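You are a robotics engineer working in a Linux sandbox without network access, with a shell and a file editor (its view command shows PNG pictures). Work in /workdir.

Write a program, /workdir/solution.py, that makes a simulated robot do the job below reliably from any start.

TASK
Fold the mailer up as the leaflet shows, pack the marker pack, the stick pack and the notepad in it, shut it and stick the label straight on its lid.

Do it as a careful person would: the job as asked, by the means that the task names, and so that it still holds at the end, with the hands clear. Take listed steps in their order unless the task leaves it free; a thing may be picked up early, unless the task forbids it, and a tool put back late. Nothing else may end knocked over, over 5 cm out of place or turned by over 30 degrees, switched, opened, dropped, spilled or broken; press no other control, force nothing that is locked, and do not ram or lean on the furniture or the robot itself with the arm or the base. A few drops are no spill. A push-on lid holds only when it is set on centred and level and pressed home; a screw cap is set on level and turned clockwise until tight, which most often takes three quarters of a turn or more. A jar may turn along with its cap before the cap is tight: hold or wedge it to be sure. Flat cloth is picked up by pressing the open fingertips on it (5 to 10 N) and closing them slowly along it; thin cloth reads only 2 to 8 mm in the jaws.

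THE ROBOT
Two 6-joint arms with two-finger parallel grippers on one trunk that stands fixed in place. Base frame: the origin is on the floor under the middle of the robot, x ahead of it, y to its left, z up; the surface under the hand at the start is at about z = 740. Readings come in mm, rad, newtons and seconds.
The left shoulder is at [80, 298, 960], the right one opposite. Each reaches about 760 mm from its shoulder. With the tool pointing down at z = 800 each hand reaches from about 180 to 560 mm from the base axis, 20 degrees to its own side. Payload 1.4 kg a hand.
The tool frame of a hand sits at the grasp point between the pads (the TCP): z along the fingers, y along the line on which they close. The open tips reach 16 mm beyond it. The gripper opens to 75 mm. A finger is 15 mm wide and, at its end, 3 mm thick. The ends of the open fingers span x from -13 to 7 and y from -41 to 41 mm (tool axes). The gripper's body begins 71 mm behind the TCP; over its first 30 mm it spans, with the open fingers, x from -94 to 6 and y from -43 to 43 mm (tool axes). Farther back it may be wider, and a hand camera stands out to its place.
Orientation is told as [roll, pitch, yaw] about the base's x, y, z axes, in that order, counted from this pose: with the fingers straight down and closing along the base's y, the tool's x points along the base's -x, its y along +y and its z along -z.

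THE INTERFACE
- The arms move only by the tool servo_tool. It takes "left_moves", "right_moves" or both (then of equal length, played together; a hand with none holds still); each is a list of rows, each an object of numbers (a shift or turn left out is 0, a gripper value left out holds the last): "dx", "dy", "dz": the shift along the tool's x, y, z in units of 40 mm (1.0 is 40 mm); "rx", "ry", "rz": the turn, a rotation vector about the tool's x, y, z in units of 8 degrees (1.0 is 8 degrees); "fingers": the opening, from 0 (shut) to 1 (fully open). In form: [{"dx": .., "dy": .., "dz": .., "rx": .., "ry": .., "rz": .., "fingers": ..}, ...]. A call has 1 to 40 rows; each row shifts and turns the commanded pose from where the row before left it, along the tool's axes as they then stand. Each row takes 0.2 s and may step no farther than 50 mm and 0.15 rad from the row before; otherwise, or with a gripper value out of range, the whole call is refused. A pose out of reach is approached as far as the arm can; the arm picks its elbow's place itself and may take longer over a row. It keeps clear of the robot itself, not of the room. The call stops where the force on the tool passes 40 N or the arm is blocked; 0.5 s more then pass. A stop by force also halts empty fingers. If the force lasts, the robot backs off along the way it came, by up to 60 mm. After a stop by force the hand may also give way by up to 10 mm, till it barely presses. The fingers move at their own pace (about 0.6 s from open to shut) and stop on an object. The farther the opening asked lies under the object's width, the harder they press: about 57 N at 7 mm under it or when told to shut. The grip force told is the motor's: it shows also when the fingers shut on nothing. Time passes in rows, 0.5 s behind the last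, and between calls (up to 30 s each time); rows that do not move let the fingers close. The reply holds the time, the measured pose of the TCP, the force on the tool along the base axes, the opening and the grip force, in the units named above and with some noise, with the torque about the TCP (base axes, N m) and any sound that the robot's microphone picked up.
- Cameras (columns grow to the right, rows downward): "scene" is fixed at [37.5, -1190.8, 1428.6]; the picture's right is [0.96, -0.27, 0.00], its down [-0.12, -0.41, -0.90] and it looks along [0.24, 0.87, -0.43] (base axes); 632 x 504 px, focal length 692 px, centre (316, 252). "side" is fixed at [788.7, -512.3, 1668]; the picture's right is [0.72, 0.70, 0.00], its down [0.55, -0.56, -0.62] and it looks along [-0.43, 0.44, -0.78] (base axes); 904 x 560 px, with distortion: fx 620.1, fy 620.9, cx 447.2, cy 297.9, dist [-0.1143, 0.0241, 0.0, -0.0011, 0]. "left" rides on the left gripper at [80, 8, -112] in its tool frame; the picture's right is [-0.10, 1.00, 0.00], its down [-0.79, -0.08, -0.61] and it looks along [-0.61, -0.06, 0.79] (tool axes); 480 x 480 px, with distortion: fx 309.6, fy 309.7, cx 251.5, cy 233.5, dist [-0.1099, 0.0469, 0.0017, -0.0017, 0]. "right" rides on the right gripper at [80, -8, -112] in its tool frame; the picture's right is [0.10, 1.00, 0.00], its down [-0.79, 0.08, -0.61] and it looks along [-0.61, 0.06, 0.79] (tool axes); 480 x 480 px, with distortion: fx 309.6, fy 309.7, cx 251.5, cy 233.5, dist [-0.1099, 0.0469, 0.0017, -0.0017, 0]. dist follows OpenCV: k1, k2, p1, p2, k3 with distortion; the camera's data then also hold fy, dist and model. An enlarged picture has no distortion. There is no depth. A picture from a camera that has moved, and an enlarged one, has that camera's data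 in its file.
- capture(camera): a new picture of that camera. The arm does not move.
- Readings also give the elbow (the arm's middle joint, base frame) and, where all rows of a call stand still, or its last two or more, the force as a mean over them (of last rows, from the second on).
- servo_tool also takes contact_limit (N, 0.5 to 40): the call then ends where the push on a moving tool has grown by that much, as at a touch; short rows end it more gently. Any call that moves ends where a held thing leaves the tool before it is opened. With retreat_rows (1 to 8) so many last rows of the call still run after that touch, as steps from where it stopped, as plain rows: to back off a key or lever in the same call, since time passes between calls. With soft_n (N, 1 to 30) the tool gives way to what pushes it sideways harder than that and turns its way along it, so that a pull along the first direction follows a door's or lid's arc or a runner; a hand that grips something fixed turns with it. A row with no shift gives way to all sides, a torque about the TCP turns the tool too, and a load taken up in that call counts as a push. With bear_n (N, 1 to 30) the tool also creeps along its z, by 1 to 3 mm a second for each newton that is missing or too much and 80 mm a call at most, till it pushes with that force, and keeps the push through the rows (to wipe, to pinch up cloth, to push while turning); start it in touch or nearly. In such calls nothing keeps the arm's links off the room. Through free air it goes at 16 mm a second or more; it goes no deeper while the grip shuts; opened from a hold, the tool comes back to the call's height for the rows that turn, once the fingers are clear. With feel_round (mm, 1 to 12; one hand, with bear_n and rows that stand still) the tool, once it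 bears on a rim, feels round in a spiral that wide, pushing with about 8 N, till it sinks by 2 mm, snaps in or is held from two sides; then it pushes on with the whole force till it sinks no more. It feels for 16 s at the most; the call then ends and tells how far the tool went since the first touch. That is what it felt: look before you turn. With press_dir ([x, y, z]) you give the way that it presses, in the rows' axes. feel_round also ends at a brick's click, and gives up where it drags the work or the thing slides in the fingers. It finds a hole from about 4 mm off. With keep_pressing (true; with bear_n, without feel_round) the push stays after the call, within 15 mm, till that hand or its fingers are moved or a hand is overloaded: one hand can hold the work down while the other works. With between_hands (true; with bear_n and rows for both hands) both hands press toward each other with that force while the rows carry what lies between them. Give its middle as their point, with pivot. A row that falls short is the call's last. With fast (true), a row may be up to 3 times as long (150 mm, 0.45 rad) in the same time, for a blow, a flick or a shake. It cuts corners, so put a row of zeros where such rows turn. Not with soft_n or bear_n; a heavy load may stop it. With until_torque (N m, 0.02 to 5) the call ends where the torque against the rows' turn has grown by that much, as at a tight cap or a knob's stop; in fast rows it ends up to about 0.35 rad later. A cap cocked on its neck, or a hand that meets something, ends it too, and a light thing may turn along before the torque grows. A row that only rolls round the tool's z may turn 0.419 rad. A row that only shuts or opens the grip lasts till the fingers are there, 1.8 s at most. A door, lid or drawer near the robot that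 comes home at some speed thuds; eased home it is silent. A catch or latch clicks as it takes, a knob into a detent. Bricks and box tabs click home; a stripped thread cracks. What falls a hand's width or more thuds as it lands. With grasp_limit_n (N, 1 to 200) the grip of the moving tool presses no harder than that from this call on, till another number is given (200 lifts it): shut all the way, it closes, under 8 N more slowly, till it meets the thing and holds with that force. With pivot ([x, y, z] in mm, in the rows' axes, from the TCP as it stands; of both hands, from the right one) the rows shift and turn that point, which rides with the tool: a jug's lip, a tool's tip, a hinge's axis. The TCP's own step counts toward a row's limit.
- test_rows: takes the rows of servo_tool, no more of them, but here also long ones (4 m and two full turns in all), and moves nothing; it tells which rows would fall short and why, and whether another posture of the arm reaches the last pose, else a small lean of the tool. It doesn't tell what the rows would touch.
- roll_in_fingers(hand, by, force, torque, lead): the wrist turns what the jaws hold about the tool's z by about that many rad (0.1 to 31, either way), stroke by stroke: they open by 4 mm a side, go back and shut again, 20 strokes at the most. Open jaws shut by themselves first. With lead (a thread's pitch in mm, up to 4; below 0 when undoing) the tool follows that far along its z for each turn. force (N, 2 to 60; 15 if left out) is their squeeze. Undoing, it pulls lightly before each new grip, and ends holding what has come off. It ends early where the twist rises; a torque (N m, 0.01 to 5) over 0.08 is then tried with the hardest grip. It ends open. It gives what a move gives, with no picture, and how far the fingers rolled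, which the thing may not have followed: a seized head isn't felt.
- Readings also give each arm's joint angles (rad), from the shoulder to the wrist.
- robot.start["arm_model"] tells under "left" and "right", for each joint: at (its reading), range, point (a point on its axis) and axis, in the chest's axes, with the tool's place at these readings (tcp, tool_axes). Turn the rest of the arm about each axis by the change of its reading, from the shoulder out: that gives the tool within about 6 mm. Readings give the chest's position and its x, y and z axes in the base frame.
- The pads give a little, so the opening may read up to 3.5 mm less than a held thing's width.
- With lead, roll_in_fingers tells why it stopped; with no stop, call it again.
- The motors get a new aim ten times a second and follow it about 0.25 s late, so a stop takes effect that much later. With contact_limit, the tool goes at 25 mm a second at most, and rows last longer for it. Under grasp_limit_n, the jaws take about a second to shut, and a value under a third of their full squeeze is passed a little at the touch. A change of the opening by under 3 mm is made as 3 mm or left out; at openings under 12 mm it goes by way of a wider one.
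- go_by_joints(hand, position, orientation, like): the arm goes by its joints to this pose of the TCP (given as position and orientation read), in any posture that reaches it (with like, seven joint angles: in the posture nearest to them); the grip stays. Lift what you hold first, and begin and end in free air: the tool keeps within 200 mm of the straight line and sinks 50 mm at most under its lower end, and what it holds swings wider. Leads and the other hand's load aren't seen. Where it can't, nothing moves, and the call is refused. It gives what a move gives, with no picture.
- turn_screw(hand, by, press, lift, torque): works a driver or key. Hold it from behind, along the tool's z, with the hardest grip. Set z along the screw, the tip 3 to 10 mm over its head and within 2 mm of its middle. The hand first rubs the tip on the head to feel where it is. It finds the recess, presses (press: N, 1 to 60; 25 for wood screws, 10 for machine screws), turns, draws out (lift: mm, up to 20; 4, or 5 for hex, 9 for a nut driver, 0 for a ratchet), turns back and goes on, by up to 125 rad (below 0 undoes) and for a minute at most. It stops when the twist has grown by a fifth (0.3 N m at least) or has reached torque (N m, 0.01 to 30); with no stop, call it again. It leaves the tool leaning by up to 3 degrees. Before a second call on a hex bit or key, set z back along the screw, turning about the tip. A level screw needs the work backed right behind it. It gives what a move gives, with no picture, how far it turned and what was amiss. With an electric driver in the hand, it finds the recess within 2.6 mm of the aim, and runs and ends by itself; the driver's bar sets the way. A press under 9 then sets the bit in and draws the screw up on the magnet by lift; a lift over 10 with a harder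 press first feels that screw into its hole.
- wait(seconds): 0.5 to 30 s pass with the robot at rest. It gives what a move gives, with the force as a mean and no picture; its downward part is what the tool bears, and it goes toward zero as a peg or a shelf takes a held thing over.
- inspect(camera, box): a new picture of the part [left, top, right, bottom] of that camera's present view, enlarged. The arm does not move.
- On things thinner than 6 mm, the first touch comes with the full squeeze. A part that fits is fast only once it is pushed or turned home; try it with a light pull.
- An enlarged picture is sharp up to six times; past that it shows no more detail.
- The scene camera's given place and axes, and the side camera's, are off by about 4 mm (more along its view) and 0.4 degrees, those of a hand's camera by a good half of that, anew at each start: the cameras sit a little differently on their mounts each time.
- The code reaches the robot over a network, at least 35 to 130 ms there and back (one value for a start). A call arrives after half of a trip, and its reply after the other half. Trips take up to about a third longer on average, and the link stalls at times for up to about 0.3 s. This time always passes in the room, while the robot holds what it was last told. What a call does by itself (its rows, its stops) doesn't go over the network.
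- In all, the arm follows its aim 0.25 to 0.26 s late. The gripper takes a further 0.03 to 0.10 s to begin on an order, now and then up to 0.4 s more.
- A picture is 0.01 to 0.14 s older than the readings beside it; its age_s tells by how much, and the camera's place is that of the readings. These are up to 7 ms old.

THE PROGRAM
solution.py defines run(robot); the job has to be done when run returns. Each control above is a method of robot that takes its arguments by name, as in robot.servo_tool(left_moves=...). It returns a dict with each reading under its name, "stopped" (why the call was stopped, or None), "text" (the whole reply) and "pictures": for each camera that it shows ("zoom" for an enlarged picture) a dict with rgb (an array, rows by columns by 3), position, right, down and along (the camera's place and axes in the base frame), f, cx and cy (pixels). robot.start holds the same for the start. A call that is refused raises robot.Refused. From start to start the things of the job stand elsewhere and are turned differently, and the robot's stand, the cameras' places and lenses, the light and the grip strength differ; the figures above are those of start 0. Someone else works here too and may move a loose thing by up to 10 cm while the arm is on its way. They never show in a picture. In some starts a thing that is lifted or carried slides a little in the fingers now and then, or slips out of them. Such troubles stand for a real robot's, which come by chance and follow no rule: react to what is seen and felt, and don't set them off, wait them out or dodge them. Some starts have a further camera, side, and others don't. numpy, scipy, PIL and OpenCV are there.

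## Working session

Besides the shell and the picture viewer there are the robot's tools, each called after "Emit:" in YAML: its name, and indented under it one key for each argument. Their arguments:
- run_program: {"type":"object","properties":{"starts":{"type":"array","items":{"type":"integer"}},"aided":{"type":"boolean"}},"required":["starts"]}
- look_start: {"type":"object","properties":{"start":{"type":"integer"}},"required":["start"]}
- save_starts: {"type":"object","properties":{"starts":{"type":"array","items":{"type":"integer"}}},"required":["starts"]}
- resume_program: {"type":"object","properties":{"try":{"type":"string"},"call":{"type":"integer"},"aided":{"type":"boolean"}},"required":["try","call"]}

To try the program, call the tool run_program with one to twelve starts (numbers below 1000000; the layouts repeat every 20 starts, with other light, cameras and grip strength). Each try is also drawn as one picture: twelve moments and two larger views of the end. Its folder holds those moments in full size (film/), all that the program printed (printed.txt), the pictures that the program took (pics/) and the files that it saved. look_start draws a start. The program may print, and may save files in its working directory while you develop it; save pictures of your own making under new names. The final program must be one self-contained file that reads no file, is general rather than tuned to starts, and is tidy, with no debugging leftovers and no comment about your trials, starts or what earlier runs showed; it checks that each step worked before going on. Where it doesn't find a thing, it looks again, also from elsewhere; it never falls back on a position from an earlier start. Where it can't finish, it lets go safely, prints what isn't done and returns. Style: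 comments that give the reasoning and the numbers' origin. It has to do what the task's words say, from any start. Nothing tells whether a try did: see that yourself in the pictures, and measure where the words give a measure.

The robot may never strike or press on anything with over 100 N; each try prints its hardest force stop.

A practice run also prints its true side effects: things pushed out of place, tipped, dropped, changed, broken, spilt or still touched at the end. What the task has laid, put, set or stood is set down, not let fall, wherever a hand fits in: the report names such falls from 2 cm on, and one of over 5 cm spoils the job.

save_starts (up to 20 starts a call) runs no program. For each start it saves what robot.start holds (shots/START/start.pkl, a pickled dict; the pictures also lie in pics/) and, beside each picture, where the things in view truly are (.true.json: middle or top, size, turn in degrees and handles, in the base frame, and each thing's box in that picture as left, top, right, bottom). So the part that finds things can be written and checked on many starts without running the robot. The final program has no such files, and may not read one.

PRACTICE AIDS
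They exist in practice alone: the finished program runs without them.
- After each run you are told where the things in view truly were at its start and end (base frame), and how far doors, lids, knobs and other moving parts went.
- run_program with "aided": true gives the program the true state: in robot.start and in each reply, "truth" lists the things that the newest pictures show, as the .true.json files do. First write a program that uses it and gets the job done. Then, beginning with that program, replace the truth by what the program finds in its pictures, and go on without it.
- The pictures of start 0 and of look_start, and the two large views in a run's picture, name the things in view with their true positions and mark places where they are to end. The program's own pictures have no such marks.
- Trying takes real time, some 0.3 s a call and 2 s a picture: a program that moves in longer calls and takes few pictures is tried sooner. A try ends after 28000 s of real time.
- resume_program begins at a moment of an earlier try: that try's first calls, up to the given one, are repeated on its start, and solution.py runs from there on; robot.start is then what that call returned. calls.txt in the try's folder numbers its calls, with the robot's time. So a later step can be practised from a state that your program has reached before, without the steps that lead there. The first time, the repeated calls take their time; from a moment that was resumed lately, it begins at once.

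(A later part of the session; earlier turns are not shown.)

```bash
cd /workdir && cat src/j_label.py src/k_main.py src/dev.py
```

```text
# ------------------------------------------------------------------ the label

LID = 66.0                  # height of the shut lid's top
LABEL_PLACE = 20.0          # the label's middle along the mailer's x, as the leaflet shows it
FREE_END = 71.0             # what is left of the label beyond the jaws
TAB = LABEL[1] / 3          # the end that juts out from the feeder bends up over this length


class Sheet:
    """The label in the jaws. Its frame lies in the gripped end, where that leaves the jaws; the
    rest droops."""

    def __init__(self, origin, axes, droop=7.0):
        self.origin, self.axes, self.droop = origin, axes, droop

    def moved(self, changes):
        x, y, yaw, droop = (changes.get(name, 0) for name in (*POSE, 'droop'))
        return Sheet(self.origin + self.axes @ vec(x, y, 0), self.axes @ turn(Z, yaw), self.droop + droop)

    def hulls(self):
        ends = self.axes @ turn(X, -self.droop) @ Y * FREE_END, self.axes @ Y * (FREE_END - LABEL[1])
        return [np.array([self.origin + x * self.axes[:, 0] + y for x in (-30, 30) for y in (0 * Z, end)]) for end in ends]

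    def grip(self, swing, finger):
        """The shut jaws on this sheet, swung to one side in its plane, with one finger or the other on top."""
        return Aim(self.origin + self.axes @ vec(14 * sin(swing), -7 * abs(sin(swing)), 0),
                   tool_axes(finger * self.axes[:, 2], self.axes @ vec(-sin(swing), cos(swing), 0)), -10)

    def takes(self, aim, to):
        """Where an aim that holds this sheet has to go to bring it to another's place."""
        rot = to.axes @ self.axes.T
        return aim.but(at=to.origin + rot @ (aim.at - self.origin), rot=rot @ aim.rot)


def picking(label, tilt, swing, finger):
    """The lower pad passes the label's end and lifts it on its arc till it lies flat on the pad. The
    label bends only about its short axis, so the pads stay parallel to that. The upper finger has
    to stay above the feeder, which limits how deep the lower one goes."""
    axes, gap = label.axes @ turn(X, -tilt), min(75, 28 / cos(tilt))
    held, deepest = LABEL[1] - FREE_END, min(18, gap * cos(tilt) - 5) / sin(tilt)

    def aim(angle, beyond):
        end = label.at(0, -TAB / 2 - TAB * cos(angle), FEEDER[2] + TAB * sin(angle))
        return Sheet(end + beyond * axes[:, 1], axes).grip(swing, finger).but(gap=gap, finger=-finger)

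    arc = [aim(share * tilt, min(deepest, 18) * (1 - share) + held * share) for share in np.linspace(0, 1, 5)]
    start = arc[0].but(-6 * finger * arc[0].rot[:, 1])
    return [start.but(-45 * start.rot[:, 2]), start, *arc]


def laying(box, tilt=42):
    """Places of the label: over the lid, then on an arc about its far end, which touches and sticks first."""
    def place(angle, rise=0):
        reach = np.interp(angle, (8, tilt), (FREE_END - 3, FREE_END - 1))
        return Sheet(box.at(LABEL_PLACE, LABEL[1] / 2 - reach * cos(angle), LID + rise + reach * sin(angle)), box.axes @ turn(X, -tilt))

    return [place(tilt + 7, 25), *[place(angle) for angle in np.linspace(tilt + 7, 7, 5)]]


class Labeller(Worker):
    side = 'right'

    def lay_aims(self, box, swing, finger):
        over, *_, down = (sheet.grip(swing, finger).but(gap=14) for sheet in laying(box))
        return [over, down, down.but(-35 * box.axes[:, 1] + 8 * Z)]

    def choose(self, box):
        """How to take the label, as (tilt, swing, finger): the first way that leaves room for taking
        it and for laying it on this mailer, else the one with the most."""
        room, best = self.room, (-np.inf, None)
        for tilt, swing, finger in itertools.product((45, 35, 55, 25, 65, 72, 80), (0, 15, -15, 30, -30), (-1, 1)):
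            path = picking(self.eyes.label, tilt, swing, finger)
            gap = room.clearance(self.side, [*path[:2], path[-1], path[-1].but(80 * Z)], [box], floor=best[0])
            if gap > best[0]:
                gap = min(gap, max(room.clearance(self.side, self.lay_aims(box, swing, finger), [box]), -100))
                best = max(best, (gap, (tilt, swing, finger)), key=lambda own: own[0])
            if gap > 4:
                break
        if best[1] is None:
            raise Unfinished('the label is out of reach')
        return best[1]

    def needs(self, place):
        """What gives, for a mailer near this place, the aims that must have room to lay the label."""
        shut = Mailer(*place, dict.fromkeys(PANELS, 90.0))
        _, swing, finger = self.choose(shut)
        return lambda box: self.lay_aims(box, swing, finger)

    def settle(self, aim):
        """Goes to an aim, and on by what the hand reads to be short of it. Gives that lead."""
        arm, lead = self.rig.arms[self.side], np.zeros(3)
        for _ in range(2):
            self.rig.go(self.side, aim.but(lead), step=8)
            self.rig.wait(0.5)
            lead = lead + np.clip(aim.at - arm.here(aim.finger).at, -6, 6)
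        self.rig.go(self.side, aim.but(lead), step=8)
        return lead

    def views_of(self, target, side, places):
        views = []
        for heading, slope in places:
            aim = view_aim(target, -SIGN[side] * heading, slope, 290)
            if len(views) < 2 and self.room.clearance(side, [aim], [self.box], self.rig.arms[OTHER[side]].sweep(), 0) > 15:
                views.append(self.eyes.take_from(side, aim))
        return views + [self.eyes.take(name, target, 130) for name in self.eyes.fixed]

    def pick(self):
        """Takes the label off the feeder. Gives how it is gripped, as (swing, finger)."""
        rig, room, eyes, side = self.rig, self.room, self.eyes, self.side
        room.travel(OTHER[side], room.park(OTHER[side]))
        if not eyes.find_label(self.views_of(eyes.label.at(0, 0, FEEDER[2]), side, ((0, 75), (-40, 65), (40, 65), (0, 55), (-30, 48), (70, 65)))):
            raise Unfinished('the label is out of sight')
        way = self.choose(self.box)
        room.travel(side, picking(eyes.label, *way)[0], margin=10)
        rig.wait(1)
        # Seen from here, the label shows where it is for this very posture of the arm.
        label = snug(eyes.label, 'label', [eyes.take(side)], x=2, y=2, yaw=1)
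        path = picking(label if np.hypot(label.x - eyes.label.x, label.y - eyes.label.y) < 12 else eyes.label, *way)
        lead = self.settle(path[0])
        path = [aim.but(lead) for aim in path]
        rig.go(side, path[1], step=8)
        rig.go(side, *path[2:], step=3)
        rig.go(side, path[-1].but(gap=14), step=3)
        rig.go(side, path[-1].but(gap=-10), grasp_limit_n=200)
        rig.wait(1)
        rig.go(side, *[path[-1].but(rise * Z, gap=-10) for rise in (15, 85)], step=6, carrying=True)
        return way[1:]

    def in_hand(self, swing, finger):
        """The label as the pictures show it in the jaws, and the hand's place for that; None if it isn't there."""
        self.rig.wait(1)
        here, grip = self.rig.arms[self.side].here().but(gap=-10), Sheet(0 * Z, np.eye(3)).grip(swing, finger)
        sheet = Sheet(here.at - here.rot @ grip.rot.T @ grip.at, here.rot @ grip.rot.T)
        views = self.views_of(sheet.hulls()[0].mean(0), OTHER[self.side], itertools.product((-110, -90, -60, -30), (55, 72)))
        sheet = snug(sheet, 'label', views, x=4, y=4, yaw=5, droop=6)
        corners, shares = sheet.hulls()[0], np.linspace(0.1, 0.9, 9)
        inside = corners[0] + shares[:, None, None] * (corners[1] - corners[0]) + shares[:, None] * (corners[2] - corners[0])
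        return (sheet, here) if evidence(views, 'label', inside).mean() > -0.2 else None

    def stick(self):
        rig, room, side, other = self.rig, self.room, self.side, OTHER[self.side]
        arm = rig.arms[side]
        for _ in range(3):
            way, over = self.pick(), laying(self.box)[0]
            grip = over.grip(*way)
            arm.load = np.array([[*(corner - grip.tcp) @ grip.rot, 12] for corner in over.hulls()[0]])
            room.travel(side, grip, step=25, carrying=True)
            arm.load, self.holding[side] = arm.load[:0], arm.aim
            self.look()
            seen = self.in_hand(*way)
            if seen:
                break
            del self.holding[side]
        else:
            raise Unfinished('could not take the label')
        sheet, grip = seen
        path = [sheet.takes(grip, place) for place in laying(self.box)]
        (press,), space = self.fingertip(other, [[self.box.at(x, y, LID)] for x, y in ((LABEL_PLACE, 10), (0, 25), (-60, 10))], path[-1:], -12 * Z)
        room.travel(other, room.park(other, 0))
        lead = self.settle(path[0])
        rig.go(side, *[aim.but(lead) for aim in path[1:]], step=6, carrying=True)
        # The jaws would drag the mailer along by the label's glue, so the other hand presses on it first.
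        self.holding[side] = arm.aim
        if space > 0 and room.travel(other, press.but(30 * Z)):
            self.press({other: press}, 12)
        aim = arm.aim.but(gap=0).seen_from(-way[1]).but(gap=14)
        rig.go(side, aim, step=8)
        rig.go(side, *[aim.but(-far * self.box.axes[:, 1] + far / 10 * Z) for far in (8, 16, 30, 45)], step=6)
        del self.holding[side]
        self.let_go(*list(self.holding))
        self.stand_clear()
        self.look()
        self.smooth()

    def smooth(self):
        """Presses the label down all along, with the open fingertips."""
        (across, ahead, _), side = self.box.axes.T, self.side
        plans = [[Aim(self.box.at(LABEL_PLACE, y, LID), tool_axes(-across, leaning(ahead, pitch)), 36, push=-12 * Z) for y in (32, 0, -32)]
                 for pitch in (10, 20, 30, 40)]
        for aim in self.room.best(side, plans, [self.box], enough=10)[0]:
            self.room.travel(side, aim.but(20 * Z, push=0 * Z))
            self.press({side: aim.but(push=0 * Z)}, 12)
            self.rig.wait(1)
            self.let_go(side)


# -------------------------------------------------------------- the whole job

def job(*team):
    """The steps in the leaflet's order. Each of them can be taken up again from where it broke off."""
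    folder, packer, closer, shutter, labeller = (kind(*team) for kind in (Folder, Packer, Closer, Shutter, Labeller))
    step = functools.partial
    return {
        'find the things': team[2].survey,
        'lay the blank out': packer.lay_out,
        'raise the front wall': folder.front_wall,
        **{f'turn the {side} front ear in': step(folder.front_ear, sign) for sign, side in HAND.items()},
        **{f'turn the {side} back ear in': step(folder.back_ear, sign) for sign, side in HAND.items()},
        **{f'lift the {side} side flap': step(folder.side_flap, sign) for sign, side in HAND.items()},
        'raise the back wall and roll the side walls in': folder.walls,
        **{f'pack the {name}': step(packer.pack, name) for name in PACKS},
        **{f'fold the {side} wing': step(closer.wing, sign) for sign, side in HAND.items()},
        'shut the lid': lambda: shutter.tuck_in(labeller.needs(shutter.best_place)),
        'stick the label on': labeller.stick}


def see_through(step, worker, tries=3):
    """Where a step breaks off, the hands let go, the mailer is measured anew, and the step is taken up again."""
    for failed in range(tries):
        try:
            if failed and worker.box:
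                worker.look({name: angle for name, angle in worker.box.folds.items() if angle % 90})
            step()
            return True
        except (Unfinished, worker.rig.robot.Refused) as why:
            print('Broke off:', why)
            worker.stand_clear()
    return False


def run(robot):
    rig = Rig(robot)
    room = Room(rig)
    team = rig, room, Eyes(rig, room)
    worker, steps = Worker(*team), job(*team)
    left = list(itertools.dropwhile(lambda name: see_through(steps[name], worker), steps))
    worker.stand_clear()
    print('Not done: ' + '; '.join(left) if left else 'The mailer is folded, packed, shut and labelled.')
import pickle, os, sys, time, io, traceback
np.set_printoptions(precision=1, suppress=True, linewidth=200)
LOG = open('log.txt', 'w') if not globals().get('OFFLINE') else sys.stdout
def log(*a): print(*a, file=LOG); LOG.flush()
def I(v): return '(' + ','.join(str(int(round(x))) for x in v) + ')'
TRUE = {'front wall': 'front', 'back wall': 'back', 'lid': 'lid', 'tuck flap': 'flap'}
for w, m in (('left', '-'), ('right', '+')):
    TRUE.update({f'{w} front ear': 'front ear' + m, f'{w} back ear': 'back ear' + m, f'{w} outer wall': 'outer' + m,
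                 f'{w} wall top': 'top' + m, f'{w} inner wall': 'inner' + m, f'{w} lid wing': 'wing' + m})
class Spy:
    """wraps the robot: counts calls, follows the truth"""
    def __init__(s, robot):
        s.robot = robot; s.n = 0; s.start = robot.start; s.box = Mailer(0, 0, 0); s.Refused = robot.Refused; s.tilt = 0; s.things = {}
        s.note(robot.start)
    def note(s, r):
        for t in r.get('truth') or []:
            n = t['name']; s.things[n] = t
            if n == 'mailer': s.box.x, s.box.y, s.box.yaw, s.tilt = *t['centre'][:2], t['yaw'], t['tilt']
            elif 'now' in t: s.box.folds[TRUE.get(n[7:], n[7:])] = t['now']
    def state(s, b=None):
        b = b or s.box
        return f"[{b.x:.0f},{b.y:.0f},{b.yaw:.0f}{' t%d' % s.tilt if s.tilt and b is s.box else ''}] " + ' '.join(f"{k.replace(' ear', 'E')}={v:.0f}" for k, v in b.folds.items() if abs(v) > 1 and (abs(v - 90) > 4 or k in ('lid', 'flap', 'wing+', 'wing-') or b.folds['inner+'] + b.folds['inner-'] < 120))
    def __getattr__(s, name):
        if name.startswith('__'): raise AttributeError(name)
        def call(**kw):
            r = getattr(s.robot, name)(**kw); s.n += 1; s.note(r); return r
        return call
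class DevRig(Rig):
    verbose = False; prev = {}
    def changes(s):
        b = s.robot.box; now = {'at': (round(b.x), round(b.y), round(b.yaw), s.robot.tilt), **{k: round(v) for k, v in b.folds.items()}}
        t = s.robot.things.get('label')
        if t: now['L'] = I((*t['centre'], t['yaw'], t['tilt'], *t['foot_top_z']))
        out = ' '.join(f"{k.replace(' ear', 'E')}={v}".replace(', ', ',') for k, v in now.items() if s.prev.get(k, 0) != v); s.prev = now
        return out
    def move(s, paths, *a_, **kw):
        last = {side: ([path] if isinstance(path, Aim) else path)[-1] for side, path in paths.items()}
        miss = max(s.arms[side].joints_for(a)[1] for side, a in last.items())
        ok = super().move(paths, *a_, **kw); b = s.room.box or s.robot.box; r = s.reply
        if s.verbose or not ok or miss > 1 or 'leant' in r['text']:
            g = arms_gap(*[a.sweep() for a in s.arms.values()]); here = {side: s.arms[side].here(a.finger).at for side, a in last.items()}
            txt = ' '.join(f"{side[0]}{I(b.local(here[side]))} e{I((here[side] - a.at) @ b.axes)} F{I(s.arms[side].force @ b.axes)} o{s.arms[side].gap:.0f}" for side, a in last.items())
            log(f"  {'.' if ok and miss <= 1 and 'leant' not in r['text'] and g > -8 else ''}#{s.robot.n} {sys._getframe(1).f_code.co_name if sys._getframe(1).f_code.co_name != 'go' else sys._getframe(2).f_code.co_name}", txt, f'HANDS{g:.0f}' if g < 0 else '', f'IK{miss:.0f}' if miss > 1 else '', s.words()[:90], '>', s.changes())
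        return ok
    def take(s, r):
        if r.get('stopped'): log(f'  #{s.robot.n} STOP:', str(r['stopped'])[:100])
        for l in r['text'].split('\n'):
            if 'out of reach' in l: log(f'  #{s.robot.n} SHORT', l.replace('out of reach, approached as far as the arm can', '')[:130], '<'.join(f.name for f in traceback.extract_stack()[-7:-2][::-1] if f.name not in ('move', 'go')), {k[0]: I(np.degrees(a.chain.solve(*a.chain.pose(vec(*r[k + '_joint angles'])[MOVING]), vec(*r[k + '_joint angles'])[MOVING])[0])) for k, a in s.arms.items()})
        return super().take(r)
    def touch(s, side, aim, *a, **kw):
        v, s.verbose = s.verbose, False; out = super().touch(side, aim, *a, **kw); s.verbose = v
        log(f'  .#{s.robot.n} touch', side, None if out is None else round(out.at[2] - TABLE, 1))
        return out
    def words(s): return ' | '.join(l[:110] for l in s.reply['text'].split('\n') if not l.startswith(('left_', 'right_', 'chest', 'clock', 'left joints', 'right joints', 'stops so far', 'stopped')))
REC = []
class DevEyes(Eyes):
    tag = ''
    def take(s, name, *a, **k):
        v = super().take(name, *a, **k); spy = s.rig.robot
        v.name, v.tag, v.n, v.truth, v.things, v.tilt = name, s.tag, spy.n, spy.box.but({}), dict(spy.things), spy.tilt; REC.append(v)
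        return v
    def locate(s, boxes, loose, views):
        spy = s.rig.robot; t = spy.box.but({}); t0 = time.process_time()
        b, share = locate(boxes, loose, views)
        LOOKS.append(dict(tag=s.tag, n=spy.n, box=boxes[0], boxes=boxes, expected={k: boxes[0].folds[k] for k in loose}, views=views, truth=t, tilt=spy.tilt, got=b))
        e = t.local(b.at(0, 0)); bad = [k for k in PANELS if abs(b.folds[k] - t.folds[k]) > 4 and k not in loose]
        log(f" #{spy.n} look{len(views)} [{t.x:.0f},{t.y:.0f},{t.yaw:.0f}{' t%d' % spy.tilt if spy.tilt else ''}] e{I(e[:2])}{wrap(b.yaw - t.yaw):+.1f} sh{share:.2f} " + ' '.join(f"{k.replace(' ear', 'E')}={t.folds[k]:.0f}{b.folds[k] - t.folds[k]:+.0f}" for k in [*loose, *bad]))
        return b, share
    def track(s, *a):
        try: super().track(*a)
        finally: slim()
    def see_in_tray(s, view, name, lift):
        t = s.rig.robot.things.get(name); b = s.rig.robot.box; view.tag = 'tray ' + name; view.box = s.room.box; f = super().see_in_tray(view, name, lift)
        log(f" #{s.rig.robot.n} {name} in tray", t and f"true {I(b.local(vec(*t['centre'])))} turn {wrap(2 * (t['yaw'] - b.yaw)) / 2:.0f} tilt {t['tilt']}", 'seen', f and f"{I(s.room.box.local(f.at(0, 0))[:2])} {f.yaw - s.room.box.yaw:.0f}")
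        return f
    def seek_pack(s, name, *a, **k):
        f = super().seek_pack(name, *a, **k); t = s.rig.robot.things.get(name)
        if not f: log(f' #{s.rig.robot.n} {name} NOT FOUND')
        elif t: log(f" #{s.rig.robot.n} {name} seen {I((f.x, f.y, f.yaw))} err {I((f.x - t['centre'][0], f.y - t['centre'][1], wrap(2 * (f.yaw - t['yaw'])) / 2))} z{t['centre'][2] - 740:.0f} t{t['tilt']}")
        return f
LOOKS = []
def slim():
    for v in REC:
        if isinstance(v.rgb, np.ndarray):
            vars(v).pop('layers', None); v.maps = {}; v.rgb, v.hidden = Png(v.rgb), Png(v.hidden)
def finish(rig, room, eyes):
    Worker(rig, room, eyes).stand_clear()
    for n in eyes.fixed: eyes.take(n, room.box.at(0, 0, 60), 170)
    spy = rig.robot; t = spy.things['label']; log('LABEL', I(spy.box.local(vec(*t['centre']))), 'turn', wrap(t['yaw'] - spy.box.yaw), 'tilt', t['tilt'], t['foot_top_z'], spy.state())
STEPS = 'survey lay front fe- fe+ be- be+ sf- sf+ walls marker stick notepad w- w+ shut label end'.split()
def after(name, last=None): return STEPS[STEPS.index(name) + 1:last and STEPS.index(last) + 1]
def drive(robot, steps, source=None):
    t0 = time.time(); spy = Spy(robot)
    if source:
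        rig, room, eyes, old = fetch(source, robot); rig.robot = spy; vars(spy).update(n=old.n, box=old.box, things=old.things); spy.note(robot.start)
        if not hasattr(room, 'tabs'): room.tabs = {s: 2 * (room.box.folds[named('top', s)] > 70) for s in HAND}
    else:
        rig = DevRig(spy); room = rig.room = Room(rig); eyes = DevEyes(rig, room)
    rig.verbose = True; globals()['print'] = lambda *a, _p=__builtins__['print'] if isinstance(__builtins__, dict) else __builtins__.print, **k: _p(*a, **k) if k else log('!!', *a)
    fns = dict(zip(STEPS, [*job(rig, room, eyes).values(), lambda: finish(rig, room, eyes)])); worker = Worker(rig, room, eyes)
    try:
        for name in steps:
            eyes.tag = name if isinstance(name, str) else 'x'
            if not see_through(fns[name] if isinstance(name, str) else lambda: name(rig, room, eyes), worker): log('UNFINISHED', name); break
            log(f'== {eyes.tag} done, call {spy.n}, {time.time() - t0:.0f}s real, cpu {time.process_time():.0f}, clock {rig.reply["clock"]:.0f}')
            slim(); store('cp_' + eyes.tag, (rig, room, eyes, spy), robot)
    except Exception:
        log('CRASH', traceback.format_exc()[-900:])
    finally:
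        store('looks', LOOKS, robot); store('rec', [v for v in REC if v.tag != 'survey' and not any(v in l['views'] for l in LOOKS)], robot)
View.__getstate__ = lambda s: {**{k: v for k, v in vars(s).items() if k not in ('layers', 'card_map')}, 'maps': {}}
class Png:
    def __init__(s, a): s.data = cv2.imencode('.png', a)[1].tobytes()
    def __reduce__(s): return Decode, (s.data,)
class Saver(pickle.Pickler):
    def persistent_id(s, o):
        if isinstance(o, type) and globals().get(o.__name__) is o: return o.__name__
        if o is s.robot or o is getattr(s.robot, 'Refused', s): return '@robot' if o is s.robot else '@refused'
    def reducer_override(s, o):
        if isinstance(o, np.ndarray) and o.dtype == np.uint8 and o.size > 1e5: return Decode, (Png(o).data,)
        return NotImplemented
class Decode:
    def __new__(cls, data): return cv2.imdecode(np.frombuffer(data, np.uint8), -1)
class Loader(pickle.Unpickler):
    def persistent_load(s, n): return s.robot if n == '@robot' else getattr(s.robot, 'Refused', None) if n == '@refused' else globals()[n]
def store(name, obj, robot):
    with open(name + '.pkl', 'wb') as f: p = Saver(f); p.robot = robot; p.dump(obj)
def fetch(path, robot=NotImplemented):
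    u = Loader(open('/workdir/runs/' + path + '.pkl', 'rb')); u.robot = robot; return u.load()
```

```bash
cd /workdir && cat src/d_find.py
```

```text
# ------------------------------------------------------------ finding things

# How far things may be off. Joints, foot and cameras are as the robot's description gives them and
# as pictures of the blank bear out; PLAY is what changes from one posture to the next.
ARM_SPREAD = np.r_[np.radians([0.5, 0.7, 0.5, 3, 2, 2.5]), 2.5, 2.5, 2, np.radians([0.6, 0.5, 0.4])]
PLAY = np.radians([0.12, 0.12, 0.1, 0.25, 0.25, 0.25])
HAND_CAMERA_SPREAD = np.r_[2, 2, 2.5, np.radians([0.15, 0.15, 0.15])]
FIXED_CAMERA_SPREAD = np.r_[3, 3, 5, np.radians([0.3, 0.3, 0.3])]
FIXED_PLAY = FIXED_CAMERA_SPREAD / 6
SURE = 0.62     # a right fit meets 3/4 of the mailer's outline and more, a wrong one less than half


TABLE_COLOUR = vec(0.76, 1, 0.8)
PACKS = {'marker pack': (140, 40, 20), 'stick pack': (90, 42, 21), 'notepad': (76, 50, 18)}
LABEL, FEEDER = (60, 85, 0), (120, 118, 75)
FEEDER_BEHIND = 40.5        # the feeder's middle from the label's, along the label's y


def evidence(views, kind, points):
    """The mean vote of the views that show each of these points."""
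    votes = np.array([view.votes(kind, points) for view in views])
    return votes.sum(0) / np.maximum(abs(votes).sum(0), 1)


def snug(thing, kind, views, **steps):
    """Moves a thing, at first by these steps, till it covers the most of its colour in the views."""
    steps = steps or dict(x=6, y=6, yaw=4)
    moved = lambda change: thing.moved(dict(zip(steps, change)))
    return moved(climb(lambda change: sum(view.overlap(kind, hulls) for hulls in [moved(change).hulls()] for view in views),
                       np.zeros(len(steps)), list(steps.values()), 4))


def find_block(views, kind, size, lift=0.0, within=True):
    """The block of this size and colour on the map, or None."""
    scores = ndimage.grey_closing(evidence(views, kind, MAP + (lift + size[2] / 2) * Z), 4)     # over print and stripes
    agreement, cell, yaw = search(np.where(within, scores, np.minimum(scores, 0)), CELL, [Block(0, 0, 0, size).outline], 22, range(0, 180, 6))
    return snug(Block(*MAP[cell][:2], yaw, size, lift), kind, views) if agreement > 0.45 else None


def stamp(outlines, yaw, cell, half):
    """Convex outlines, turned and filled on a square grid that has its middle at their origin."""
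    image = np.zeros((2 * half + 1, 2 * half + 1), np.uint8)
    for outline in outlines:
        corners = np.array(outline) @ turn(Z, yaw)[:2, :2].T / cell + half
        cv2.fillConvexPoly(image, np.int32(16 * corners[:, ::-1]), 1, shift=4)
    return image


def search(scores, cell, outlines, ring, yaws):
    """Where and how turned a shape best covers the high scores, with low ones in a ring around it:
    (agreement from -1 to 1, cell, yaw)."""
    half, best = int((np.linalg.norm(np.vstack(outlines), axis=1).max() + ring) / cell) + 1, (-np.inf,)
    for yaw in yaws:
        inside = stamp(outlines, yaw, cell, half)
        around = (ndimage.distance_transform_edt(1 - inside) * cell <= ring) & (inside == 0)
        pattern = np.float32(inside / inside.sum() - around / around.sum()) / 2
        agreement = cv2.filter2D(scores, -1, pattern, borderType=cv2.BORDER_CONSTANT)
        if agreement.max() > best[0]:
            best = agreement.max(), np.unravel_index(agreement.argmax(), scores.shape), yaw
    return best


def find_in_tray(box, view, name, lift):
    """The pack that lies in the tray with its foot at this height, or None. The card tints the light in
    there, so a pack is told by how much bluer it is than the card: the black one by 0.1, the others by 0.24."""
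    size, cell = PACKS[name], 2.5
    grid = np.stack(np.meshgrid(np.arange(-95, 96, cell), np.arange(-62, 63, cell), lift + size[2], indexing='ij'), -1)[:, :, 0]
    (red, green, blue, light), free = view.colours(box.at(0, 0) + grid @ box.axes.T)
    blue = (blue - green) / (red + green + blue + 30)
    blue -= np.percentile(blue, 25)
    pack = {'marker pack': blue > 0.05, 'stick pack': blue > 0.16, 'notepad': (blue > 0.16) & (light > 0.75) & (red > 1.5 * green)}[name]
    scores = ndimage.grey_closing(free * (np.float32(2) * pack - 1), 6)
    agreement, at, yaw = search(scores, cell, [Block(0, 0, 0, size).outline], 12, range(-90, 90, 5))
    return Block(*box.at(*grid[at])[:2], box.yaw + yaw, size, lift) if agreement > 0.35 else None


def cover(box, views):
    """The area in square mm on which the mailer agrees with the views, less that on which it doesn't."""
    hulls, middle = box.hulls(), box.at(0, 0)
    return sum(view.overlap('card', hulls) * (2 * np.linalg.norm(middle - view.pose()[0]) / view.lens[0]) ** 2 for view in views)


def scan(box, name, views, edges):
    """Tries one crease at all angles; one that carries other panels stops at square. A strip of 6 mm that is
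    covered counts as much as an edge that is met, and edges are met by chance half of the time. What was
    expected decides a tie."""
    carries = any(parent == name for parent, *_ in PANELS.values())
    angles = np.arange(-35, 92 if carries else 140, 5 if not edges else 1 if carries else 2.5)
    boxes = [box.but({name: angle}) for angle in angles]
    worth = np.array([cover(own, views) / 6 for own in boxes]) - abs(angles - box.folds[name]) / 3
    for i in np.flatnonzero(edges & (worth > worth.max() - 200)):
        solid = Solid(boxes[i])
        worth[i] += 5 * sum(((abs(view.match(solid, 2, True)[3]) < 2) - 0.6).sum() for view in views)
    return boxes[worth.argmax()]


def locate(boxes, loose, views):
    """The mailer as the views show it, from the best of these guesses: first by the area that it covers,
    then by its edges. Gives it with the share of its outline that the views bear out."""
    def slid(box):
        moved = lambda change: box.moved(dict(zip(POSE, change)))
        return moved(climb(lambda change: cover(moved(change), views), np.zeros(3), (8, 8, 3), 1))

    def scanned(box):
        box = slid(box)
        for name in wide:
            box = scan(box, name, views, False)
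        return slid(box)

    def fitted(box, reaches, inner):
        spreads = dict(x=10, y=10, yaw=4) | {name: 1.5 for name, angle in box.folds.items() if angle % 90} | dict.fromkeys(loose, 1.5 if inner else 10)
        return fit(box, spreads, views, [(view.play, PLAY if view.camera.arm else FIXED_PLAY) for view in views], reaches, inner)[0]

    wide = [name for name in loose if not name.startswith('top')]       # the top strip is too narrow to scan
    for view in views:
        view.play[:] = 0
    box = fitted(max(map(scanned, boxes), key=lambda box: cover(box, views) + 600 * (box.folds == boxes[0].folds)), (12, 8, 5, 4), False)
    for name in wide:
        box = scan(box, name, views, True)
    box = fitted(box, (3, 3, 3), True)
    hits = np.concatenate([abs(view.match(Solid(box), 3)[3]) < 2 for view in views])
    return box, hits.sum() / (len(hits) + 10)


def guesses(box, views):
    """The best few of many places within 130 mm of a mailer's last one."""
    moves = itertools.product(range(-120, 121, 40), range(-120, 121, 40), range(-60, 61, 15))
    return sorted((box.moved(dict(zip(POSE, move))) for move in moves), key=lambda own: -cover(own, views))[:4]


class Eyes:
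    def __init__(self, rig, room):
        self.rig, self.room = rig, room
        self.cameras = {name: Camera(picture, rig.arms.get(name)) for name, picture in rig.robot.start['pictures'].items()}
        self.fixed = [name for name in self.cameras if name not in OTHER]

    def view(self, name, picture, q=None):
        """Of its own arm a hand's camera shows only the jaws and what they carry."""
        spheres = []
        for side, arm in self.rig.arms.items():
            jaws = np.vstack([arm.load, gripper_spheres(round(arm.gap))])
            spheres.append(placed(jaws, *arm.true.pose(q)) if side == name else arm.true.spheres(arm.q, arm.gap, arm.load))
        return View(self.cameras[name], picture, q, np.vstack(spheres))

    def take(self, name, target=None, radius=0):
        """A new picture; that of a fixed camera is enlarged to show so many mm around a target."""
        camera, robot = self.cameras[name], self.rig.robot
        if camera.arm:
            picture = robot.capture(camera=name)['pictures'][name]
            position, axes = camera_pose(picture)
            rot = axes @ camera.seat[1].T
            return self.view(name, picture, camera.arm.chain.solve(position - rot @ camera.seat[0], rot, camera.arm.q)[0])
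        if target is not None:
            size = vec(*camera.first['rgb'].shape[1::-1])
            half = radius * camera.first['f'] / np.linalg.norm(target - camera.seat[0]) * size / size[0]
            middle = self.view(name, camera.first).project(target)
            box = np.r_[np.maximum(middle - half, 0), np.minimum(middle + half, size)].astype(int)
            if (box[2:] - box[:2]).min() > 40:
                return self.view(name, robot.inspect(camera=name, box=box.tolist())['pictures']['zoom'])
        return self.view(name, robot.capture(camera=name)['pictures'][name])

    def take_from(self, side, aim):
        self.room.travel(side, aim.but(gap=self.rig.arms[side].aim.gap), margin=25)
        self.rig.wait(1)        # an arm still moves when its call returns, and a picture is older than its readings
        return self.take(side)

    def aloft(self, side, x, y, heading, slope):
        """The aim from which a hand sees a place on its side of the table from as far as it can."""
        sign = 1 if side == 'left' else -1
        aims = [[view_aim(vec(x, sign * y, TABLE), sign * heading, slope, distance)] for distance in range(540, 280, -20)]
        return self.room.best(side, aims, [self.room.box], enough=25, touching=0)[0][0]

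    def find_blank(self):
        """Looks over the table with all cameras, in the middle and then farther to the sides."""
        views = []
        for y, heading in ((60, -25), (330, 0)):
            for side in OTHER:
                self.room.travel(side, self.aloft(side, 430, y, heading, 52))
            views += [self.take(name) for name in self.cameras]
            agreement, cell, yaw = search(evidence(views, 'card', MAP), CELL, BLANK, 40, range(0, 360, 4))
            if agreement > 0.5:
                return Mailer(*MAP[cell][:2], wrap(yaw))
        raise Unfinished('the mailer is not in sight')

    def lock(self, view, reaches):
        """Moves a view onto the blank's outline and tells if that worked."""
        box, camera = self.room.box, view.camera
        view.play[:] = 0
        fit(box, {}, [view], [(view.play, 10 * PLAY) if camera.arm else (camera.error, 3 * FIXED_CAMERA_SPREAD)], reaches)
        hits = abs(view.match(Solid(box), 4)[3]) < 2
        return hits.sum() > max(60, 0.7 * len(hits))

    def calibration_aims(self, side, count):
        """Aims that show most of the blank, in postures that lie far apart."""
        arm, box, chance, found = self.rig.arms[side], self.room.box, np.random.default_rng(0), []
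        outline = np.array([box.at(*corner) for corner in np.vstack(BLANK)])
        for _ in range(500):
            aim = view_aim(box.at(*chance.uniform((-80, 0), (80, 130))), *chance.uniform((-130, 35, 290, -35), (130, 88, 430, 35)))
            if len(found) < 60 and aim.at[0] < 480 and self.room.clearance(side, [aim], [box], touching=0) > 50:
                q = arm.joints_for(aim)[0]
                view = self.view(side, self.cameras[side].first, q)
                if view.free(view.project(outline[None])).mean() > 0.6:
                    found.append((q, aim))
        chosen = found[:1]
        while len(chosen) < min(count, len(found)):
            chosen.append(max(found, key=lambda own: min(np.linalg.norm(own[0] - q) for q, _ in chosen)))
        return [aim for _, aim in sorted(chosen, key=lambda own: own[0][5])]

    def calibrate(self):
        """The flat blank is a known shape on a known plane: pictures of it from many postures tell
        how far the arms and the cameras are off. Tells whether the pictures agree."""
        room, views = self.room, []
        for side in OTHER:
            room.travel(side, room.park(side))
        views += [self.take(name, room.box.at(0, 80), 380) for name in self.fixed]
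        for side in OTHER:
            views += [self.take_from(side, aim) for aim in self.calibration_aims(side, 11)]
            room.travel(side, room.park(side))
        return self.adjust(views)

    def balance(self, views):
        """Takes each camera's colour cast from the table around the blank."""
        for camera in self.cameras.values():
            samples = [np.zeros((4, 0))]
            for view in views:
                if view.camera is camera:
                    rgb, free = view.colours(MAP[60:140:2, 60:260:2])
                    samples.append(rgb[:, free & looks_like('table', rgb)])
                    del view.layers
            red, green, blue, _ = np.hstack(samples)
            if len(red) > 200:
                camera.gains *= TABLE_COLOUR / np.median([red / green, green / green, blue / green], axis=1)

    def adjust(self, views):
        arms, room = self.rig.arms.values(), self.room
        self.balance(views)
        hulls = room.box.hulls()
        for arm in arms:        # most of an arm's error lies in its wrist
            def overlap(offsets):
                arm.error[3:6] = offsets
                return sum(view.overlap('card', hulls) for view in views if view.camera.arm is arm)
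            arm.error[3:6] = climb(overlap, arm.error[3:6].copy(), np.radians([4, 4, 4]), 2)
        for reaches in ((30, 20, 12, 12, 8, 5, 4), (12, 8, 5, 4)):
            locked = [view for view in views if self.lock(view, reaches)]
            moving = [view for view in locked if view.camera.arm]
            errors = [(arm.error, ARM_SPREAD) for arm in arms] + [(view.play, PLAY) for view in moving]
            errors += [(own.error, HAND_CAMERA_SPREAD if own.arm else FIXED_CAMERA_SPREAD) for own in self.cameras.values()]
            room.box, _ = fit(room.box, dict(x=30, y=30, yaw=5), locked, errors, (12, 8, 5, 3, 3))
            for arm in arms:
                arm.correct()
        return len(moving) > 0.7 * len(views) and np.mean([(view.play / PLAY) ** 2 for view in moving]) < 2

    def raster(self, swing=0):
        """Steep views of the whole table: at a slant its top and the packs' turn white with glare."""
        views = []
        for side in OTHER:
            for x, y, heading, slope in ((320, 500, 25, 66), (560, 520, 15, 54), (560, 260, 0, 56), (320, 240, -10, 68), (600, 40, -25, 50)):
                views.append(self.take_from(side, self.aloft(side, x, y, heading + swing, slope)))
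            self.room.travel(side, self.room.park(side))
        return views

    def find_label(self, views):
        """The label and, on the side where the picture is dark, the feeder that it juts out from."""
        label = find_block(views, 'label', LABEL, FEEDER[2])
        if label:
            ways = [label, label.moved({'yaw': 180})]
            feeders = [Block(*own.at(0, FEEDER_BEHIND)[:2], own.yaw, FEEDER) for own in ways]
            best = np.argmax([sum(view.overlap('feeder', feeder.hulls()) for view in views) for feeder in feeders])
            self.label = ways[best]
            self.room.things['feeder'] = Block(*self.label.at(0, 28.5)[:2], self.label.yaw, (120, 142, 77))
        return label

    def map_table(self, views):
        """The table's near edge shows as a row of the map in which, in one view or another, no cell
        is green. Clutter is whatever no view shows as table and is too big to be a line or a stain."""
        room = self.room
        votes = np.array([np.maximum(view.votes('table', MAP), view.votes('card', MAP)) for view in views])
        for thing in room.things.values():
            votes[:, thing.flat_gap(MAP) < thing.size[2] + 8] = 0
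        middle = (abs(MAP[0, :, 1]) < 450)
        bare = (votes.min(0) < 0)[:, middle].sum(1) / np.maximum((evidence(views, 'card', MAP) < 0)[:, middle].sum(1), 1)
        room.edge = max([x for x, share in zip(MAP[:, 0, 0], bare) if share > 0.7 and x < room.box.x], default=150) + CELL
        clutter = (votes.max(0) < 1) & (votes.min(0) < 0) & (MAP[..., 0] > room.edge + 100)
        room.clutter = CELL * ndimage.distance_transform_edt(~ndimage.binary_opening(clutter, np.ones((8, 8))))
        green = (votes.max(0) > 0) | np.any([thing.flat_gap(MAP) < 30 for thing in room.things.values()], 0)
        room.green = CELL * ndimage.distance_transform_edt(ndimage.binary_closing(green, np.ones((5, 5))) & (MAP[..., 0] > room.edge))

    def on_table(self):
        return (MAP[..., 0] > self.room.edge) & (self.room.things['feeder'].flat_gap(MAP) > 5)

    def survey(self):
        room = self.room
        for _ in range(3):
            room.box = self.find_blank()
            if self.calibrate():
                break
        else:
            raise Unfinished('the pictures of the blank do not agree')
        views = []
        for _ in range(2):
            views += self.raster(40 * bool(views))
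            if self.find_label(views):
                self.map_table(views)
                room.things |= {name: found for name, size in PACKS.items() if (found := find_block(views, name, size, within=self.on_table()))}
                if len(room.things) > len(PACKS):
                    return self.map_table(views)
        raise Unfinished('not in sight: ' + ', '.join(name for name in ('feeder', *PACKS) if name not in room.things))

    def find_pack(self, name, side, from_here=False):
        found = self.seek_pack(name, side, from_here)
        if not found:
            raise Unfinished(f'the {name} is out of sight')
        return found

    def seek_pack(self, name, side, from_here=False):
        """Looks on the table for a pack: from where the hand is, then from above its last place, then everywhere."""
        room, sign = self.room, 1 if side == 'left' else -1
        thing, tray = room.things[name], Block(room.box.x, room.box.y, room.box.yaw, (207, 129, 66))
        table = (room.green > 0) & (tray.flat_gap(MAP) > (5 if min(room.tabs.values()) else -1))

        def here():
            self.rig.wait(1)
            return [self.take(side)]

        def above():
            return [self.take_from(side, self.aloft(side, thing.x, sign * thing.y, 0, np.interp(thing.x, (400, 700), (72, 52))))]

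        for look, far in [(here, 120)] * from_here + [(above, 220), (self.raster, 2000)]:
            found = find_block(look(), name, PACKS[name], within=table & (np.linalg.norm(MAP - thing.at(0, 0), axis=-1) < far))
            if found:
                room.things[name] = found
                return found
        return None

    def in_tray(self, name, lift):
        """The pack as it lies in the tray at this height, or None."""
        box = self.room.box
        aims = [[view_aim(box.at(0, 0, 20), box.yaw + 90, slope, far)] for slope in (80, 74, 68) for far in (330, 300)]
        self.room.travel('right', self.room.park('right'))
        view = self.take_from('left', self.room.best('left', aims, [box], enough=15, touching=0)[0][0])
        return self.see_in_tray(view, name, lift)

    def see_in_tray(self, view, name, lift):
        return find_in_tray(self.room.box, view, name, lift)

    def telling_aim(self, side, box, loose, known):
        """The aim from which a hand's camera adds the most to what is known of the loose values (a
        normal matrix), and what will then be known."""
        arm, hulls, sign = self.rig.arms[side], dict(zip(PANELS, box.hulls())), 1 if side == 'left' else -1
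        target = np.vstack([hulls[name] for name in ['base', *loose] if name in hulls]).mean(0)
        solid, nudged = Solid(box), [Solid(box.moved({name: 0.01 * spread})) for name, spread in loose.items()]
        other, best = self.rig.arms[OTHER[side]].sweep(), (np.inf, None, known)
        for heading, slope in itertools.product((-95, -60, -25, 15), (30, 48, 70)):
            aim = view_aim(target, sign * heading, slope, 350)
            if self.room.clearance(side, [aim], [box], other, 0) > 20:
                view = self.view(side, self.cameras[side].first, arm.joints_for(aim)[0])
                index, local, way, clear = solid.edges(view.pose()[0])
                points = solid.place(index, local)
                rates = np.array([((own.place(index, local) - points) * way).sum(1) / 0.01 for own in nudged])
                normal = known + rates * view.free(view.project(points[None]))[0] * np.where(clear, 0.05, 0.015) @ rates.T
                best = min(best, (np.trace(np.linalg.inv(normal)), aim, normal), key=lambda own: own[0])
        return best[1:]

    def views_of_box(self, loose):
        box, views = self.room.box, []
        spreads = dict(x=15, y=15, yaw=6) | dict.fromkeys(loose, 20)
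        known = np.eye(len(spreads))
        for side in OTHER:
            if side not in self.room.holding:
                aim, known = self.telling_aim(side, box, spreads, known)
                if aim:
                    views.append(self.take_from(side, aim))
        return views + [self.take(name, box.at(0, 60, 30), 330) for name in self.fixed]

    def track(self, expected):
        """Measures the mailer's place and these folds. Where the pictures do not bear that out, all is
        in doubt: someone may have moved it, or a fold may have sprung."""
        room, loose = self.room, list(expected)
        boxes = [room.box.but(expected)] + [room.box] * (len(loose) > 1)
        for _ in range(4):
            room.box = boxes[0]
            views = self.views_of_box(loose)
            box, share = self.locate(boxes, loose, views)
            if share < SURE:
                box, share = max((box, share), self.locate(guesses(box, views), loose, views), key=lambda own: own[1])
            moved, room.box = np.hypot(box.x - room.box.x, box.y - room.box.y), box
            if share >= SURE and moved < 60:
                return
            boxes, loose = [box], loose if share >= SURE else [name for name, angle in box.folds.items() if angle % 90 or name in loose]
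        raise Unfinished('the mailer is not where or how it should be')

    def locate(self, boxes, loose, views):
        return locate(boxes, loose, views)
```

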